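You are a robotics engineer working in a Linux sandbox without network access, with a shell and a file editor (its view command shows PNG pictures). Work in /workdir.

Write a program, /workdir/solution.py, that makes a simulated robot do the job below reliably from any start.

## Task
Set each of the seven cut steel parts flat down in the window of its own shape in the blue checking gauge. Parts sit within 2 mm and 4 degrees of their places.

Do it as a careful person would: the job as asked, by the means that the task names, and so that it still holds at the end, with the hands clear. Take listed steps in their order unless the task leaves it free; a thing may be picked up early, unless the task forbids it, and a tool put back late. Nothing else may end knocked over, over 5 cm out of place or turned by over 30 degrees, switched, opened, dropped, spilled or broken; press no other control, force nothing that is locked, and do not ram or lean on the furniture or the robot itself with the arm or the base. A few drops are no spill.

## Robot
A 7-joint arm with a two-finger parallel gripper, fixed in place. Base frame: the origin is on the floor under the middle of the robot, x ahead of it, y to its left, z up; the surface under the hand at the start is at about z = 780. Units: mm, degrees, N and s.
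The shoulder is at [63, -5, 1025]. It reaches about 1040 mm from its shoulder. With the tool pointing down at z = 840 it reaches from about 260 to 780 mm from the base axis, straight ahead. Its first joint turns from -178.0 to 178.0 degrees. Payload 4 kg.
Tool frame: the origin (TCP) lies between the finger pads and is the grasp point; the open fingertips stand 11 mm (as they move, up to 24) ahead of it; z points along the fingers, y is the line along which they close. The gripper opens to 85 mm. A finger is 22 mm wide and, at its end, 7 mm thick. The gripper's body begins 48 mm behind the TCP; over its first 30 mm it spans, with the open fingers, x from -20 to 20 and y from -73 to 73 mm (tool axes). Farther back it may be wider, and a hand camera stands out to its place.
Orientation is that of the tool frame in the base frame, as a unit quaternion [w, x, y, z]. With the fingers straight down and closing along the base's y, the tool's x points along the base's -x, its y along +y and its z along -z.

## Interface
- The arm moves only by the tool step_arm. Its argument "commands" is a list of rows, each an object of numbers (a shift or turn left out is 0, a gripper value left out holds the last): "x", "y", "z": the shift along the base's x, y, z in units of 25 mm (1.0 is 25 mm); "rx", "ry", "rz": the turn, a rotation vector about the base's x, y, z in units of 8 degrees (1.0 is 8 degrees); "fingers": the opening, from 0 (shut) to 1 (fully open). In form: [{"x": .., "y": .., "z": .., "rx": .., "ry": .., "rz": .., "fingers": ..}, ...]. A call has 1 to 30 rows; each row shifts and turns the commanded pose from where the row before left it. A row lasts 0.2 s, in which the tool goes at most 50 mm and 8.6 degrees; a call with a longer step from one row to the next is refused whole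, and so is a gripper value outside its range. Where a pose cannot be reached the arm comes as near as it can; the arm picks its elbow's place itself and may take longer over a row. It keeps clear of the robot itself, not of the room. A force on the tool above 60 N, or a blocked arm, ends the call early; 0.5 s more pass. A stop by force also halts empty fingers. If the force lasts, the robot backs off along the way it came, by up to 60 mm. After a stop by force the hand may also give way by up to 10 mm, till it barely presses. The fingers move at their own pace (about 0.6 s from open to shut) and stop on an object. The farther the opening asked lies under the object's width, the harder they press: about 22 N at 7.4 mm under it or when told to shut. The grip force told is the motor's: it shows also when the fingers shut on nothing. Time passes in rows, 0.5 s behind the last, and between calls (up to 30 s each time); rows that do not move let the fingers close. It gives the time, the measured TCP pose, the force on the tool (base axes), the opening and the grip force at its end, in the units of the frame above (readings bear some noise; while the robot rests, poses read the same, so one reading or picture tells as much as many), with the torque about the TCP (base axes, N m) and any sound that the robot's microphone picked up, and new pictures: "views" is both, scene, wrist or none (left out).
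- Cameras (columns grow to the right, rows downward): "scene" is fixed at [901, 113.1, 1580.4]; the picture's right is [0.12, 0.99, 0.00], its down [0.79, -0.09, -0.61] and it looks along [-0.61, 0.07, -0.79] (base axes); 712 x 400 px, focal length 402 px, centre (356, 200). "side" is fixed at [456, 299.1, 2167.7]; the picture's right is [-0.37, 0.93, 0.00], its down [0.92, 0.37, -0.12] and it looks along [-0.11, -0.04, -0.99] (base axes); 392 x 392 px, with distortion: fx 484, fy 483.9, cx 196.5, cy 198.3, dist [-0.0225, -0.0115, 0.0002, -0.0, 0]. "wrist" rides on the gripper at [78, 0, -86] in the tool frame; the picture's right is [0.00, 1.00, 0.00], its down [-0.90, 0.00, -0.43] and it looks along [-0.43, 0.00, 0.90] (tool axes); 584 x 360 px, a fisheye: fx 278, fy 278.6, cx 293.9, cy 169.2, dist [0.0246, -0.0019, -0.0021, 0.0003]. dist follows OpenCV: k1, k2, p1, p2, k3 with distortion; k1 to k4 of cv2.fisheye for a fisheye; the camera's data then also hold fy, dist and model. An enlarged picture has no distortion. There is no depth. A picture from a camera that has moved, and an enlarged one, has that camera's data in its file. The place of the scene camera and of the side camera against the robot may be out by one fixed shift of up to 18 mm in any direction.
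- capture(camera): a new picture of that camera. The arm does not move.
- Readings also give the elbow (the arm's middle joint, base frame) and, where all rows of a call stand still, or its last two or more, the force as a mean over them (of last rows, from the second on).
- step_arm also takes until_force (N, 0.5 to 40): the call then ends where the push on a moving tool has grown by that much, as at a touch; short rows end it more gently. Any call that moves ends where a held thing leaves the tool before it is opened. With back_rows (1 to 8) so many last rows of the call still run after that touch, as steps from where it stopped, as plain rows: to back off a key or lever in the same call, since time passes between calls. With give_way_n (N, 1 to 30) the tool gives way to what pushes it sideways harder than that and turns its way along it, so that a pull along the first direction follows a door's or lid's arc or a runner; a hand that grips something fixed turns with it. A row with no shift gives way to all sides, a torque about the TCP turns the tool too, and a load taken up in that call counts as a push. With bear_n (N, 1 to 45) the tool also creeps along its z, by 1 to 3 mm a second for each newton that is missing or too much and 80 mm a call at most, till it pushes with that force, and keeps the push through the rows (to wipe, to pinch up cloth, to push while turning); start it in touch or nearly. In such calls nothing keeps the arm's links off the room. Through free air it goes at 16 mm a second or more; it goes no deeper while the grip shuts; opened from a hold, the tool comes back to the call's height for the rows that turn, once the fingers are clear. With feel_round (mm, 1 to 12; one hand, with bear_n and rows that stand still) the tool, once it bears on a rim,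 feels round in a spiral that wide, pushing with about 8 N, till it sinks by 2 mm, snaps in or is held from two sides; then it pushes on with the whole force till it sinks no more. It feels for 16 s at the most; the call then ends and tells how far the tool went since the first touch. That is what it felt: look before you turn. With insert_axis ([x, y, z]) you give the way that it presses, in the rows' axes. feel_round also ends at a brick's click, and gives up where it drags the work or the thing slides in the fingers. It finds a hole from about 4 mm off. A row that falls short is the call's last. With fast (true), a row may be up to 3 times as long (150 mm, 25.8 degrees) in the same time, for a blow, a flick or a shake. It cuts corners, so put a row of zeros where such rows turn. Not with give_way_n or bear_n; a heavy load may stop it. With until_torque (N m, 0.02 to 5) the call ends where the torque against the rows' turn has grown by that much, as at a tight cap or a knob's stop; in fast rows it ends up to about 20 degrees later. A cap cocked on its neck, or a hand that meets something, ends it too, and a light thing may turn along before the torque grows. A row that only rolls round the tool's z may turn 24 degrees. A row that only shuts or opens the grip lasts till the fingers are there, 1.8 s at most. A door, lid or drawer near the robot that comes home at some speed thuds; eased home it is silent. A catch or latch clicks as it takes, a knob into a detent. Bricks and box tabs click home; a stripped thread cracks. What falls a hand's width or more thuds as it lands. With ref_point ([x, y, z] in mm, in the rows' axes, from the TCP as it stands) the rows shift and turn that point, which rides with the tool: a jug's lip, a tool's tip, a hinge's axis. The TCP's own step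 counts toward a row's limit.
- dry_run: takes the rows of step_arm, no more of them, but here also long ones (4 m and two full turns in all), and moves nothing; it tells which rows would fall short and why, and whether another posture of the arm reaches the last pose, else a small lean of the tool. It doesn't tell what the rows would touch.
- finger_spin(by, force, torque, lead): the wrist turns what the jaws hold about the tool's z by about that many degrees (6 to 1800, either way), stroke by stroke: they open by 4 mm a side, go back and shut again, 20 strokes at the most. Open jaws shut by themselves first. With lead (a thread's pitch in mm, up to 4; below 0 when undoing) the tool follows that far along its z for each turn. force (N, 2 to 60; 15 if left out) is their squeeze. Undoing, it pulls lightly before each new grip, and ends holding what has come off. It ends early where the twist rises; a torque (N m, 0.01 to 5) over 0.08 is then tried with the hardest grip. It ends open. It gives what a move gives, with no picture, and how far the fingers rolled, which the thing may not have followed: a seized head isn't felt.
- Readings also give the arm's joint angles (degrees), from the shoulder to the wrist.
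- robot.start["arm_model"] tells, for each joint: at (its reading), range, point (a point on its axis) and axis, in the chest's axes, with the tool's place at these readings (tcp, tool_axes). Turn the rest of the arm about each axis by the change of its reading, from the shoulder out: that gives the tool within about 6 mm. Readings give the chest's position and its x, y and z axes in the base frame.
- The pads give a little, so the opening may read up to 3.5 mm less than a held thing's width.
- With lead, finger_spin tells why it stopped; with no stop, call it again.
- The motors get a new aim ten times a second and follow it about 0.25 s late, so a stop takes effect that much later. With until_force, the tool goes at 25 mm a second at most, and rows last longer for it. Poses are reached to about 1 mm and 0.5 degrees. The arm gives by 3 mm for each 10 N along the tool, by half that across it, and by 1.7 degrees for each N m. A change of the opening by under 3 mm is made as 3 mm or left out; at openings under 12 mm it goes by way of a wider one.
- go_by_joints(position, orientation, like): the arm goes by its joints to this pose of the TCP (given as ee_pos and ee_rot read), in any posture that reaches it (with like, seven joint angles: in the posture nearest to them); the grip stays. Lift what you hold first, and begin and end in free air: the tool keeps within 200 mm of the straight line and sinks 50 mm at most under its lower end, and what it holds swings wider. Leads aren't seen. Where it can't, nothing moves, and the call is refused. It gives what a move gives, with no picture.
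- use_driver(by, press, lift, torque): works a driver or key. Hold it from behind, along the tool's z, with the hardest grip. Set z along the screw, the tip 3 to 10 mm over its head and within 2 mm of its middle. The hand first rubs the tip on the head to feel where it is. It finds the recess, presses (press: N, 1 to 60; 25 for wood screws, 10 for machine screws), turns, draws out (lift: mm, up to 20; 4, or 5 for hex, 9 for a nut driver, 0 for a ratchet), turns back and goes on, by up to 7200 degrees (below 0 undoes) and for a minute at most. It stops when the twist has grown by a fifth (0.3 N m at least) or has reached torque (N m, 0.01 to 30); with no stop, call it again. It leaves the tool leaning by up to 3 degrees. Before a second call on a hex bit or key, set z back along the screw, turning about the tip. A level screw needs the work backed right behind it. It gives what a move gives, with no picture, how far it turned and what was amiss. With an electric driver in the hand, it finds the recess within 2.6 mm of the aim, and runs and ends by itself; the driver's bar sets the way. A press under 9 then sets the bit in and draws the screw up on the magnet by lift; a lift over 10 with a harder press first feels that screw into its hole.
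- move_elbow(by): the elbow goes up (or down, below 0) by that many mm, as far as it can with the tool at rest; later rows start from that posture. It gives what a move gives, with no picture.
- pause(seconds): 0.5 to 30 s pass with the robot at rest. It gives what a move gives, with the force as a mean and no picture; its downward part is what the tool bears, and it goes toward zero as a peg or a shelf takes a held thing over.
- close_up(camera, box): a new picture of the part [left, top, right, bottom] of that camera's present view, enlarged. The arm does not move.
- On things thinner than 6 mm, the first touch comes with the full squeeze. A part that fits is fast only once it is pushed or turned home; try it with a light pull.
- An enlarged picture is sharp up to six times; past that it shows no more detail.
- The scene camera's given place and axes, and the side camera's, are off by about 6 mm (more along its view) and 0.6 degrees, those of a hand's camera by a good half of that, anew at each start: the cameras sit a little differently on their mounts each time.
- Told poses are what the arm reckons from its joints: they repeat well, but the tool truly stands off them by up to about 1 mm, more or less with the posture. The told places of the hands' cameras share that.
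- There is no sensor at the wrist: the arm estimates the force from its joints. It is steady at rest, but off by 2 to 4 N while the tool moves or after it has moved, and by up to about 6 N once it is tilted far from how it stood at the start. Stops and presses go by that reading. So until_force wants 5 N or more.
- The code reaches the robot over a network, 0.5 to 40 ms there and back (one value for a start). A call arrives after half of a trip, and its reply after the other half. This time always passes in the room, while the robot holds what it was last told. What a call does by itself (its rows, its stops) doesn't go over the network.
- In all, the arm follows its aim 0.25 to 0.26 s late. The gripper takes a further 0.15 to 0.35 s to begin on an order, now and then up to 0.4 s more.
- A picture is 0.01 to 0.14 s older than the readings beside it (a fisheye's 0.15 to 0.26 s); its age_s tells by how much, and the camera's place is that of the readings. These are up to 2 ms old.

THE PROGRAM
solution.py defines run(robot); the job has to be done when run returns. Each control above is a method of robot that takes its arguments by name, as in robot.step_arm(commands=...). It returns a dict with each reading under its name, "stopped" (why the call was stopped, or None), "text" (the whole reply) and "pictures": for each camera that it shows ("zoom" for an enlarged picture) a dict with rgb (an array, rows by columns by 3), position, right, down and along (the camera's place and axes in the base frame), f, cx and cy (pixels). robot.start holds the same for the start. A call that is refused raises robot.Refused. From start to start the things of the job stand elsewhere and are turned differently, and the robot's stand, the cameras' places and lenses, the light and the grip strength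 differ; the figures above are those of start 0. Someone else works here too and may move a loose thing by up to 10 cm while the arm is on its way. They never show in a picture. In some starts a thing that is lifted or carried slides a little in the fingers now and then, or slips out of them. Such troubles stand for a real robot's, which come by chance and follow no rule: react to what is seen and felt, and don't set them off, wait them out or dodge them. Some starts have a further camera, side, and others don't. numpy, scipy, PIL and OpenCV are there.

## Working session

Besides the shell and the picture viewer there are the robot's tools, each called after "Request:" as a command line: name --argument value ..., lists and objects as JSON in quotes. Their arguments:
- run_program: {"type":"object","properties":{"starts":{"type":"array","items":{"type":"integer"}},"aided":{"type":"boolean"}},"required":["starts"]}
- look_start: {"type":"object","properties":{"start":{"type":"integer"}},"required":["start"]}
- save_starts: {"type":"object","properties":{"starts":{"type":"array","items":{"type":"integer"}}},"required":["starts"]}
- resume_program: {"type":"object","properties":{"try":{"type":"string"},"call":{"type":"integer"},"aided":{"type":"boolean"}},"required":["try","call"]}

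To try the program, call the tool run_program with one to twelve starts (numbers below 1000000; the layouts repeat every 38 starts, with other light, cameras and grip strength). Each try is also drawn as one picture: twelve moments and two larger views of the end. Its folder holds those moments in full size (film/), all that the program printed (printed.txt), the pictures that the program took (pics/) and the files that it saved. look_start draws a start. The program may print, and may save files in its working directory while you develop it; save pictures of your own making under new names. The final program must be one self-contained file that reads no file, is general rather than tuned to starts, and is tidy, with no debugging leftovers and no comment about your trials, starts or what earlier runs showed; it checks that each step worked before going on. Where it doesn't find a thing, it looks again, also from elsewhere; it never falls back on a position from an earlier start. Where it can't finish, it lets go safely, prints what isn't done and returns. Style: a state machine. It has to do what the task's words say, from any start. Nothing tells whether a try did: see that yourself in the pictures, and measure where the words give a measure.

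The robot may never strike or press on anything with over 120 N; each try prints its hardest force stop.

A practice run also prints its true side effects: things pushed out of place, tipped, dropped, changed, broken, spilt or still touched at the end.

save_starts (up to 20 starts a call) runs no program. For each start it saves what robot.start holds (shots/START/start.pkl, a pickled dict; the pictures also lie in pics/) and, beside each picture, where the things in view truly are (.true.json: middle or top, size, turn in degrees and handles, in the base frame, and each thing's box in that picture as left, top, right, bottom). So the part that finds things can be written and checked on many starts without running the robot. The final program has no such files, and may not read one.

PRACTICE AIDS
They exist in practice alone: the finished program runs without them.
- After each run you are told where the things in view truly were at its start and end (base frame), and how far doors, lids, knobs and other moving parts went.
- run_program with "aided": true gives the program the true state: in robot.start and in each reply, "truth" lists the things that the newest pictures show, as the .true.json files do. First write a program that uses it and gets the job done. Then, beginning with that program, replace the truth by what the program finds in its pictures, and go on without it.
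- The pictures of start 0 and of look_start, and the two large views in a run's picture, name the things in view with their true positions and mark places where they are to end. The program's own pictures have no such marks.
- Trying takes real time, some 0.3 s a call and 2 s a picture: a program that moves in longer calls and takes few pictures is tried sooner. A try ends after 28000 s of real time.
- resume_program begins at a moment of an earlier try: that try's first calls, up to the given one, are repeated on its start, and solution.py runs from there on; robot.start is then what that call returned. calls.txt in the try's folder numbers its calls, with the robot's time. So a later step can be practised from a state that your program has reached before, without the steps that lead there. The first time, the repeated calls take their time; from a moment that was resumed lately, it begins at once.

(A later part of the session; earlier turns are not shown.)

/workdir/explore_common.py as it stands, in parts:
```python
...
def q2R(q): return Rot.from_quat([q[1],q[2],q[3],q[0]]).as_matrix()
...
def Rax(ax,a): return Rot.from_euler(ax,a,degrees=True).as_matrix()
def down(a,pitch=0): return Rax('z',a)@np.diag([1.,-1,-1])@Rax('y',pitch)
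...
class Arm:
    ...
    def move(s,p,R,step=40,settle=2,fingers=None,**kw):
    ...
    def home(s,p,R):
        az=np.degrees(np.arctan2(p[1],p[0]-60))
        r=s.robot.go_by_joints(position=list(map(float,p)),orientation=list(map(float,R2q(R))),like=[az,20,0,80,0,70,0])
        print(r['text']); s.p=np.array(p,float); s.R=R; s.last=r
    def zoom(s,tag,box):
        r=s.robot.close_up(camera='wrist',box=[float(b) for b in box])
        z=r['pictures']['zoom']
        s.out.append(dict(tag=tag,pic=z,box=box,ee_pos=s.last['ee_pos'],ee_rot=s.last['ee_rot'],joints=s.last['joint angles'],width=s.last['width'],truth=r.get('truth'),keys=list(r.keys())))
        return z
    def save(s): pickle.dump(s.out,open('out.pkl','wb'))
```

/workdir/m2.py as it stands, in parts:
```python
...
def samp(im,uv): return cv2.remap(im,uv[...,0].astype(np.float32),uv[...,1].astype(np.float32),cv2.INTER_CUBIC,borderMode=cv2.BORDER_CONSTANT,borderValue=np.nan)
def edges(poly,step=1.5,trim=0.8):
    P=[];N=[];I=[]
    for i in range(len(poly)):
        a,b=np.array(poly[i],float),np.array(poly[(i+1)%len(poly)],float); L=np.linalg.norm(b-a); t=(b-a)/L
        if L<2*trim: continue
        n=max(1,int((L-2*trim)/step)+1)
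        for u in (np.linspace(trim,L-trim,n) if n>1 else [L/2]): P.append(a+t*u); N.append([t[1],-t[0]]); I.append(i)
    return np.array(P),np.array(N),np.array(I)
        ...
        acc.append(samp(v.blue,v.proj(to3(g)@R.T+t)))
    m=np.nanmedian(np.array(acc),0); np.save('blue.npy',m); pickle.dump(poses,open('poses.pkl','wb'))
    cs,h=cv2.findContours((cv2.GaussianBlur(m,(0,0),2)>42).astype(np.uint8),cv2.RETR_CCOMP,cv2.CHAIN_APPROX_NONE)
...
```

View /workdir/v/a.png

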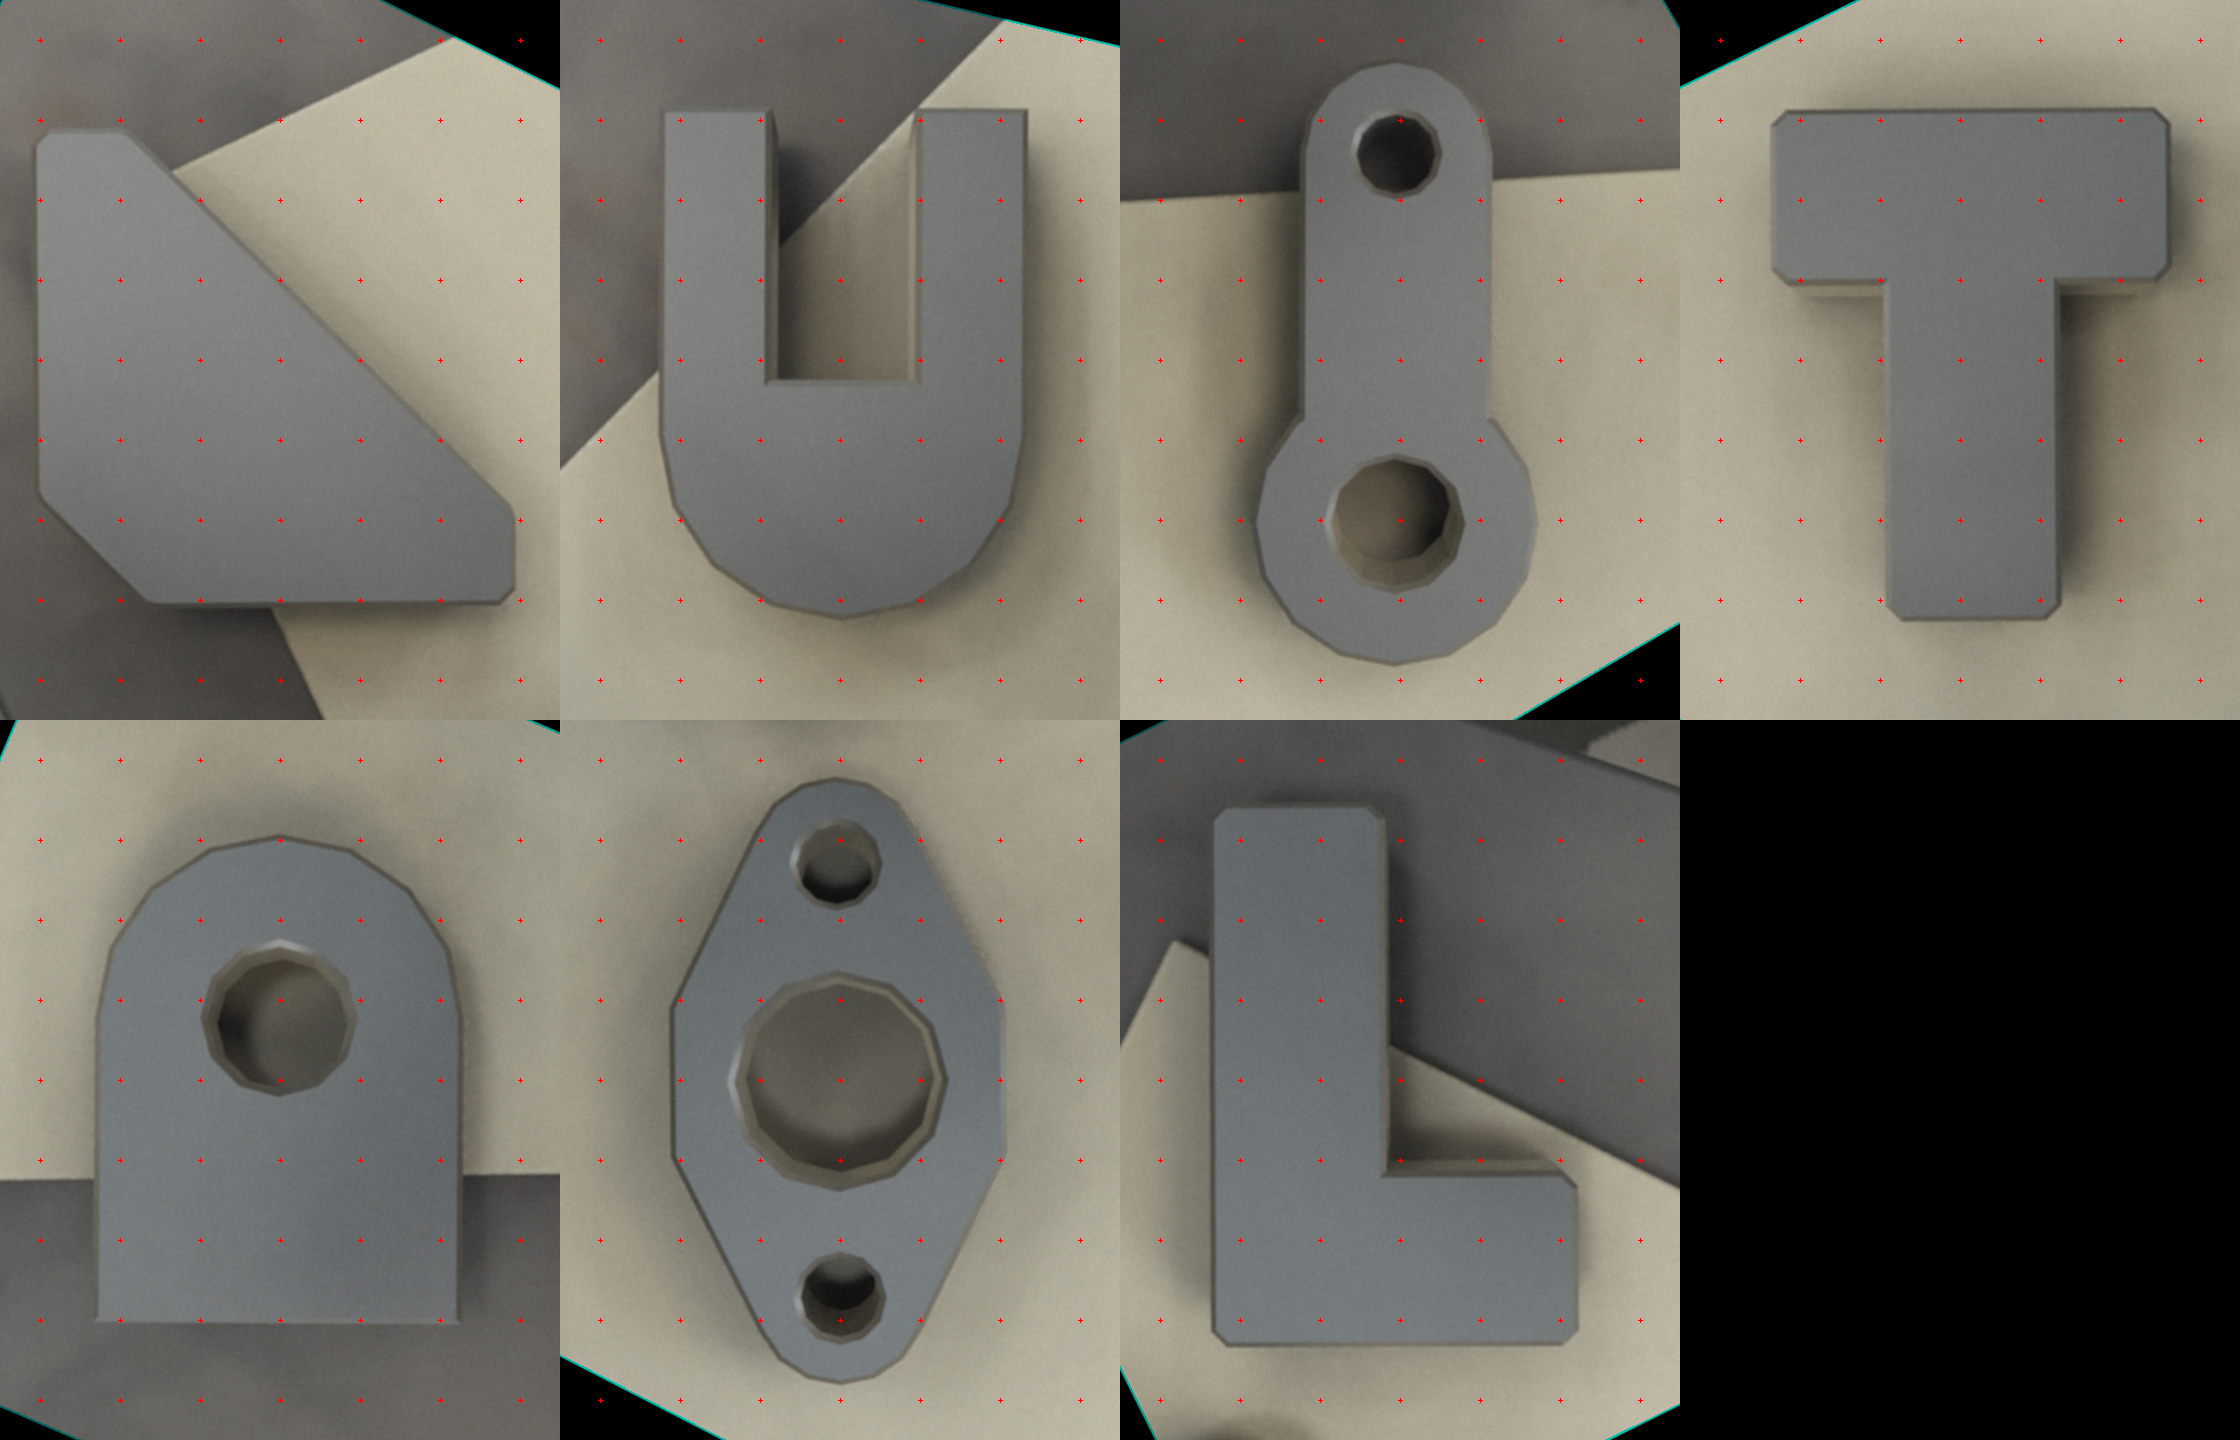

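```bash
cd /workdir; cat > shapes0.py <<'E'
import numpy as np
def arc(cx,cy,r,a0,a1,n): return [(cx+r*np.cos(a),cy+r*np.sin(a)) for a in np.radians(np.linspace(a0,a1,n+1))]
SH={
'lug':([(-23,-30.5),(23,-30.5)]+arc(0,7.5,23,0,180,8),[(0,7.5,9)]),
'gusset':([(-30,-16),(-16,-30),(28,-30),(30,-28),(30,-18),(-18,30),(-28,30),(-30,28)],[]),
'angle':([(-23,-32),(-21,-34),(21,-34),(23,-32),(23,-14),(21,-12),(-1,-12),(-1,32),(-3,34),(-21,34),(-23,32)],[]),
'tee':([(-11,-30),(-9,-32),(9,-32),(11,-30),(11,10),(23,10),(25,12),(25,30),(23,32),(-23,32),(-25,30),(-25,12),(-23,10),(-11,10)],[]),
'flange':([(21,-9),(21,9)]+arc(0,27,11,20,160,6)+[(-21,9),(-21,-9)]+arc(0,-27,11,200,340,6),[(0,0,13),(0,27,5),(0,-27,5)]),
'link':(arc(0,-20,18,131.8,408.2,12)+arc(0,26,12,0,180,8),[(0,-20,8),(0,26,5)]),
'fork':(arc(0,-9,23,180,360,8)+[(23,32),(9,32),(9,-2),(-9,-2),(-9,32),(-23,32)],[]),
}
WIN={'lug':(-105,45.5,180),'gusset':(-28,46,0),'link':(35.5,44,-15),'fork':(105,46,0),'angle':(0,-44,90),'flange':(-96,-44,60),'tee':(100,-46,-110)}
E
cat > m4.py <<'E'
from m2 import *
from shapes0 import *
m=np.load('blue.npy'); m=cv2.GaussianBlur(m,(0,0),1)
def R2(a): a=np.radians(a); return np.array([[np.cos(a),-np.sin(a)],[np.sin(a),np.cos(a)]])
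for n,(poly,holes) in SH.items():
    P,N,I=edges(poly,0.7,0.9); x=np.array(list(WIN[n])+[1.9])
    s=np.linspace(0,1,81)
    for it,reach in enumerate([4,4,3,2,2]):
        Q=(P+x[3]*N)@R2(x[2]).T+x[:2]; M=N@R2(x[2]).T
        ss=np.linspace(reach,-reach,81)
        pr=samp(m,(Q[:,None]+ss[None,:,None]*M[:,None]+[155,105])*10)
        hi=pr[:,:6].mean(1); lo=np.sort(pr,1)[:,:8].mean(1); mid=(hi+lo)/2
        k=np.maximum(np.argmax(pr<mid[:,None],1),1); i=np.arange(len(k))
        f=(pr[i,k-1]-mid)/(pr[i,k-1]-pr[i,k]+1e-6); e=ss[k-1]+f*(ss[1]-ss[0])
        E=Q+e[:,None]*M
        res=lambda x:(((E-x[:2])@R2(x[2])-P)*N).sum(1)-x[3]
        x=least_squares(res,x,loss='cauchy',f_scale=0.2).x
    r=res(x)
    print(n,x.round(2),'rms',np.std(r).round(3))
    print('   ',[(round(r[I==j][0],2).item(),round(r[I==j][-1],2).item()) for j in np.unique(I)])
E
python3 m4.py
```

```text
lug [-105.05   45.61  180.06    1.54] rms 0.036
    [(-0.09, 0.02), (0.03, 0.02), (-0.0, 0.03), (0.0, 0.01), (-0.07, -0.07), (-0.07, -0.04), (0.02, 0.02), (-0.02, -0.02), (-0.02, -0.04), (-0.02, -0.02), (0.04, -0.06)]
gusset [-2.796e+01  4.609e+01 -2.000e-02  1.530e+00] rms 0.052
    [(-0.09, -0.06), (-0.17, 0.06), (-0.01, 0.0), (-0.03, -0.08), (-0.06, -0.11), (-0.06, 0.01), (0.04, 0.04), (0.03, -0.1)]
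angle [  0.09 -44.03  89.97   1.57] rms 0.036
    [(-0.0, -0.08), (-0.04, -0.03), (0.04, -0.04), (-0.01, -0.02), (0.01, 0.02), (0.02, 0.02), (0.0, -0.08), (-0.07, -0.02), (-0.12, 0.04), (0.02, 0.03), (0.02, 0.06)]
tee [  96.15  -44.04 -110.03    1.63] rms 0.063
    [(-0.01, -0.0), (0.02, 0.04), (0.04, -0.03), (-0.06, 0.2), (0.06, 0.06), (-0.06, 0.01), (0.01, 0.14), (0.01, 0.02), (0.06, -0.01), (0.02, -0.06), (-0.02, -0.08), (-0.04, -0.01), (0.02, 0.05), (0.2, -0.16)]
flange [-96.08 -43.95  60.02   1.65] rms 0.078
    [(-0.01, -0.06), (0.03, -0.06), (-0.08, -0.14), (-0.18, -0.23), (-0.2, -0.16), (-0.15, -0.07), (-0.08, -0.09), (-0.12, -0.07), (-0.04, 0.05), (-0.06, 0.04), (0.05, 0.05), (-0.06, -0.15), (-0.14, -0.15), (-0.13, -0.12), (-0.14, -0.09), (-0.16, -0.15), (-0.21, -0.04), (-0.12, 0.05)]
link [ 38.05  44.1  -14.98   1.61] rms 0.057
    [(0.2, -0.17), (-0.02, -0.15), (-0.02, -0.09), (0.09, -0.06), (0.0, 0.01), (-0.01, 0.07), (-0.01, 0.08), (0.01, -0.03), (-0.06, -0.0), (-0.13, -0.04), (-0.18, 0.09), (-0.08, 0.18), (0.16, -0.04), (0.03, -0.0), (0.04, -0.01), (0.02, -0.04), (0.04, -0.01), (-0.01, 0.02), (0.01, 0.0), (0.05, 0.01), (-0.02, -0.03), (0.01, 0.08)]
fork [1.051e+02 4.609e+01 3.000e-02 1.670e+00] rms 0.048
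    [(-0.02, -0.03), (0.0, -0.02), (-0.03, 0.02), (-0.0, -0.05), (-0.09, -0.04), (-0.04, -0.06), (-0.06, -0.0), (-0.05, 0.03), (0.02, 0.07), (0.01, 0.01), (-0.06, -0.02), (-0.31, -0.39), (-0.18, 0.01), (0.03, -0.02), (-0.01, 0.04)]
```

```bash
cd /workdir; python3 -c "
from explore_common import *
for i in range(0,38,3):
    d=pickle.load(open(f'shots/{i}/start.pkl','rb')); p=d['pictures']['wrist']; R=q2R(d['ee_rot']); Rc=np.array([p['right'],p['down'],p['along']]).T
    print(i,(R.T@(p['position']-np.array(d['ee_pos']))).round(2),Rot.from_matrix(R.T@Rc).as_euler('xyz',degrees=True).round(2), d['pictures']['scene']['f'],d['pictures']['scene'].get('model'),d['pictures']['scene']['rgb'].shape,d['pictures']['side']['position'])
"
cat explore_common.py shapes0.py > solution.py; cat >> solution.py <<'E'
WIN={'lug':(-105,45.5,180),'gusset':(-28,46,0),'link':(38,44,-15),'fork':(105,46,0),'angle':(0,-44,90),'flange':(-96,-44,60),'tee':(96,-44,-110)}
GR={'lug':((0,-4),0,46),'fork':((0,1),0,46),'tee':((0,-4),0,22),'angle':((-12,2),0,22),'gusset':((-8.5,-8.5),45,41),'flange':((0,0),0,42),'link':((0,7),0,24)}
def wrap(a): return (a+180)%360-180
def azi(p): return np.degrees(np.arctan2(p[1],p[0]-60))
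def tip(w): return 11+(np.sqrt(57.15**2-(w/2-4.9)**2)-43)*13/14
def run(robot):
    A=Arm(robot)
    T={t['name']:t for t in robot.start['truth']}
    G=np.array([406.0,293.6,800]); Rg=Rax('z',-45)
    A.home(G+[0,0,150],down(45))
    for k in range(4): r=robot.pause(seconds=0.5); print(r['ee_pos'],r['wrist_force'])
    A.move(G+[0,0,45],down(45),settle=0)
    for k in range(5): r=robot.pause(seconds=0.5); print(r['ee_pos'],r['wrist_force'])
    for k in range(4): A.move(A.p+[0.3,0,0],down(45),settle=0)
    for k in range(4): A.move(A.p+[-0.3,0,0],down(45),settle=0)
    for w in (85,60,46,22,0):
        P=G+Rg@[0,-3,0]
        A.move(P+[0,0,32],down(45),fingers=w/85,settle=5)
        r=A.move(P+[0,0,5],down(45),step=2,settle=0,until_force=6); print('TOUCH',w,r['ee_pos'],r['width'],r['wrist_force'])
        r=robot.pause(seconds=0.5); print(r['ee_pos'],r['wrist_force'])
        A.move(P+[0,0,32],down(45))
    P=G+Rg@[-36,38,0]
    A.move(P+[0,0,32],down(45))
    r=A.move(P+[0,0,8],down(45),step=2,settle=0,until_force=6); print('FLOOR',r['ee_pos'],r['wrist_force'])
    r=robot.pause(seconds=0.5); print(r['ee_pos'],r['wrist_force'])
    A.move(P+[0,0,80],down(45)); yaw=45
    def goto(p,y,**kw):
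        nonlocal yaw
        n=int(abs(y-yaw)//120)+1; p0=A.p.copy()
        for k in range(1,n+1): r=A.move(p0+(p-p0)*k/n,down(yaw+(y-yaw)*k/n),**kw)
        yaw=y; return r
    for n in ['gusset','link','tee','fork','lug','flange','angle']:
        t=T['cut '+n]; (gx,gy),ga,w=GR[n]
        P=np.array([*t['centre'][:2],805])+Rax('z',t['yaw'])@[gx,gy,0]
        W=G+Rg@(np.array([*WIN[n][:2],0])+Rax('z',WIN[n][2])@[gx,gy,0])
        best=None
        for flip in (90,-90):
            a=wrap(t['yaw']+ga+flip-azi(P)); b=wrap(-45+WIN[n][2]+ga+flip-azi(W))
            if best is None or max(abs(a),abs(b))<best[0]: best=(max(abs(a),abs(b)),a+azi(P),b+azi(W))
        _,ya,yb=best; print('=====',n,best)
        zt=tip(w)-9
        goto(P+[0,0,80],ya,fingers=(w+14)/85)
        r=robot.move_elbow(by=200); print(r['joint angles']); 
        goto(P+[0,0,zt+35],ya)
        A.zoom('pre_'+n,[294-100,195-100,294+100,195+100])
        goto(P+[0,0,zt],ya,step=5,until_force=10)
        A.move(A.p,A.R,fingers=0,settle=5)
        goto(P+[0,0,zt+50],ya,step=15)
        A.zoom('held_'+n,[294-120,235-120,294+120,235+120])
        goto(W+[0,0,zt+20+25],yb,step=25)
        A.zoom('hover_'+n,[294-120,235-120,294+120,235+120])
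        goto(W+[0,0,zt+20+7],yb,step=25)
        A.zoom('low_'+n,[294-120,235-120,294+120,235+120])
        A.zoom('lowwide_'+n,[294-170,185-170,294+170,185+170])
        r=goto(W+[0,0,zt+20-12],yb,step=1.5,settle=0,until_force=10)
        print('bottom z',r['ee_pos'][2]-zt-20)
        r=robot.pause(seconds=0.5); print(r['ee_pos'],r['wrist_force'],r['ft_torque']); A.last=r
        A.zoom('seated_'+n,[294-120,235-120,294+120,235+120])
        A.move(A.p,A.R,fingers=(w+8)/85,settle=4)
        goto(A.p+[0,0,60],yb,step=15)
        A.zoom('after_'+n,[294-120,160-120,294+120,160+120])
    A.save()
E
```

```text
0 [ 77.2  -0.9 -86.3] [-2.542e+01  2.000e-02  8.999e+01] 402.2 None (400, 712, 3) [ 456.   299.1 2167.7]
3 [ 76.4    0.77 -86.9 ] [-25.34   0.1   90.  ] 549.5 None (400, 712, 3) [  86.   151.1 1815.4]
6 [ 76.8    0.75 -86.6 ] [-2.543e+01 -2.000e-02  9.002e+01] 420.7 None (400, 712, 3) [ 283.   414.2 1829.1]
9 [ 77.73  -0.43 -86.66] [-2.542e+01 -6.000e-02  9.009e+01] 479.7 None (400, 712, 3) [ 425.8  440.2 2142.9]
12 [ 75.8   0.2 -86.8] [-2.555e+01  1.000e-02  8.992e+01] 383.1 None (400, 712, 3) [ -15.2  456.2 2123.2]
15 [ 76.4   0.5 -86.5] [-2.547e+01  3.000e-02  8.984e+01] 469.6 None (400, 712, 3) [ 576.5  196.4 1828.5]
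18 [ 77.9   0.3 -86.9] [-25.51  -0.1   90.05] 544.2 None (400, 712, 3) [ 656.4  349.9 1800.2]
21 [ 76.5   -0.95 -86.7 ] [-2.548e+01 -1.000e-02  9.002e+01] 549.5 None (400, 712, 3) [ 586.   557.9 1775.6]
24 [ 76.67  -0.93 -86.75] [-25.61   0.09  89.98] 549.5 None (400, 712, 3) [ 405.9  337.7 1807. ]
27 [ 76.6   0.8 -86.6] [-2.542e+01 -2.000e-02  9.011e+01] 400.4 None (400, 712, 3) [ 601.4  125.2 2130.6]
30 [ 76.97   0.5  -86.75] [-2.556e+01 -8.000e-02  9.001e+01] 394.6 None (400, 712, 3) [ 344.1  368.6 1801.2]
33 [ 77.7   0.  -86.7] [-2.558e+01  2.000e-02  8.989e+01] 414.2 None (400, 712, 3) [ 711.7  389.7 1782.8]
36 [ 76.3   -0.25 -86.6 ] [-2.553e+01 -1.000e-02  9.013e+01] 422.6 None (400, 712, 3) [ 292.4  468.5 1789.4]
```

Request:
run_program --starts '[0]' --aided true

```text
start 0: the program ran to its end; ended at 242 s after 180 calls; force stops 0; side effects: none; picture: runs/006_start0/film.png
truly, at the start (base frame, mm): cut lug middle [559.0, 123.0, 795.0], turned -143.0 degrees; cut gusset middle [112.0, 462.0, 795.0], turned 20.0 degrees; cut angle middle [563.0, 5.0, 795.0], turned 154.0 degrees; cut tee middle [280.0, 496.0, 795.0], turned -50.0 degrees; cut flange middle [632.0, 66.0, 795.0], turned 124.0 degrees; cut link middle [185.0, 402.0, 795.0], turned 132.0 degrees; cut fork middle [190.0, 559.0, 795.0], turned 0.0 degrees; checking gauge middle [406.0, 294.0, 792.0], turned -45.0 degrees; sanding block middle [601.0, 347.0, 795.0], turned -53.0 degrees; wide parts board middle [214.0, 488.0, 782.0], turned -45.0 degrees
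truly, at the end (base frame, mm): cut lug middle [364.0, 401.0, 803.0], turned 135.0 degrees; cut gusset middle [419.0, 346.0, 803.0], turned -45.0 degrees; cut angle middle [486.0, 18.0, 790.0], turned 122.0 degrees; cut tee middle [443.0, 195.0, 803.0], turned -155.0 degrees; cut flange middle [584.0, 122.0, 795.0], turned 103.0 degrees; cut link middle [465.0, 298.0, 803.0], turned -60.0 degrees; cut fork middle [513.0, 252.0, 803.0], turned -45.0 degrees; checking gauge middle [406.0, 294.0, 792.0], turned -45.0 degrees; sanding block middle [601.0, 347.0, 795.0], turned -53.0 degrees; wide parts board middle [214.0, 488.0, 782.0], turned -45.0 degrees; narrow parts board middle [622.0, 96.0, 782.0], turned -52.0 degrees; wire brush middle [420.0, 535.0, 794.0], turned 128.0 degrees; marker pen middle [725.0, 216.0, 789.0], turned -33.0 degrees; tape measure middle [739.0, 25.0, 813.0], turned 35.0 degrees
truly, parts that move: near right strap turns from 0 (shut) to 50 (open) degrees: -0 at the start, -0 to -0 on the way, -0 at the end; near left strap turns from 0 (shut) to 50 (open) degrees: 0 at the start, 0 to 0 on the way, 0 at the end
 [-0.04, -0.29, 0.26]
move [307.  330.4 821. ] err [0.3 0.  0.1] j [76.1, 34.9, 33.2, 111.9, -28.3, 41.4, -101.0] F [-1.2, 0.0, -0.3] w 49.7 0.1 None
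move [307.  330.4 881. ] err [ 0.3  0.1 -0.2] j [80.5, 29.0, 39.0, 108.3, -23.2, 50.7, -105.1] F [-0.6, -0.9, 0.1] w 49.7 0.1 None
===== angle (np.float64(84.94495335755983), np.float64(64.0), np.float64(-44.99999999999999))
move [440.  164.2 883. ] err [ 0.2 -0.1  0.1] j [38.4, 26.2, 21.0, 107.4, -12.0, 48.5, -16.9] F [-0.4, -0.5, -0.3] w 35.6 0.0 None
move [572.9  -2.1 885. ] err [ 0.6 -0.7 -0.9] j [2.2, 36.2, 4.3, 86.6, -3.1, 57.3, 66.8] F [-2.2, -0.4, 1.7] w 35.6 0.1 None
[2.2, 36.2, 4.3, 86.7, -3.1, 57.2, 66.8]
move [572.9  -2.1 854.8] err [ 0.9 -0.4 -0.7] j [2.0, 38.6, 4.0, 88.5, -3.2, 53.0, 66.9] F [-1.1, -0.6, 1.1] w 35.6 0.2 None
move [572.9  -2.1 819.8] err [ 0.7 -0.4 -0.6] j [1.7, 41.6, 3.6, 90.4, -3.2, 48.1, 66.9] F [-1.8, -0.9, 0.8] w 35.6 0.0 None
move [572.9  -2.1 819.8] err [ 0.5 -0.3 -0.5] j [1.8, 41.6, 3.6, 90.4, -3.2, 48.1, 66.9] F [-2.2, -0.7, 1.3] w 22.0 21.6 None
move [572.9  -2.1 869.8] err [ 0.3 -0.2 -0.5] j [1.8, 37.3, 3.6, 87.7, -2.6, 55.0, 66.3] F [-1.4, 0.4, -2.7] w 22.0 21.5 None
move [365.  255.4 859.8] err [ 156.6 -194.     7.4] j [14.3, 32.4, 10.2, 98.3, -7.1, 49.7, 35.7] F [-1.7, -0.3, 0.6] w 0.0 17.7 stopped in row 4: the held thing left the tool; the commanded pose is now the measured one
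clock: 231.4
ee_pos: [521.6, 61.4, 867.2]
ee_rot: [0.0, 0.949, 0.316, 0.002]
wrist_force: [-1.7, -0.3, 0.6]
ft_torque: [-0.02, -0.3, 0.08]
width: 0.0
grasp_force: 17.7
joint angles: [14.3, 32.4, 10.2, 98.3, -7.1, 49.7, 35.7]
elbow: [281.2, 50.1, 1380.2]
joints allow a turn about the tool's z of: [260.0, -200.0]
chest position: [-0.1, 0.0, 1024.9]
chest axes: [[1.0, 0.0, 0.0], [0.0, 1.0, 0.0], [0.0, 0.0, 1.0]]
stopped in row 4: the held thing left the tool; the commanded pose is now the measured one
move [365.  255.4 841.8] err [ 0.7 -0.3  0.2] j [61.4, 30.3, 30.3, 113.4, -22.3, 42.0, -62.4] F [-1.3, 0.5, 1.0] w 0.0 18.1 None
move [365.  255.4 822.8] err [ 0.7 -0.5 -0.1] j [60.1, 32.5, 28.8, 114.5, -24.2, 38.9, -61.2] F [-2.0, 0.4, 1.5] w 0.0 16.8 None
bottom z 787.8638736744705
[365.8, 255.0, 822.8] [-2.0, 0.4, 1.5] [-0.11, -0.25, 0.31]
move [365.  255.4 822.8] err [ 0.8 -0.4 -0. ] j [60.1, 32.4, 28.8, 114.5, -24.3, 38.9, -61.3] F [-1.6, 0.3, 0.8] w 30.1 0.2 None
move [365.  255.4 882.8] err [ 0.6 -0.7 -0.1] j [64.5, 26.1, 34.2, 110.8, -19.2, 48.7, -65.4] F [-0.9, 0.1, 0.8] w 30.1 0.0 None
```

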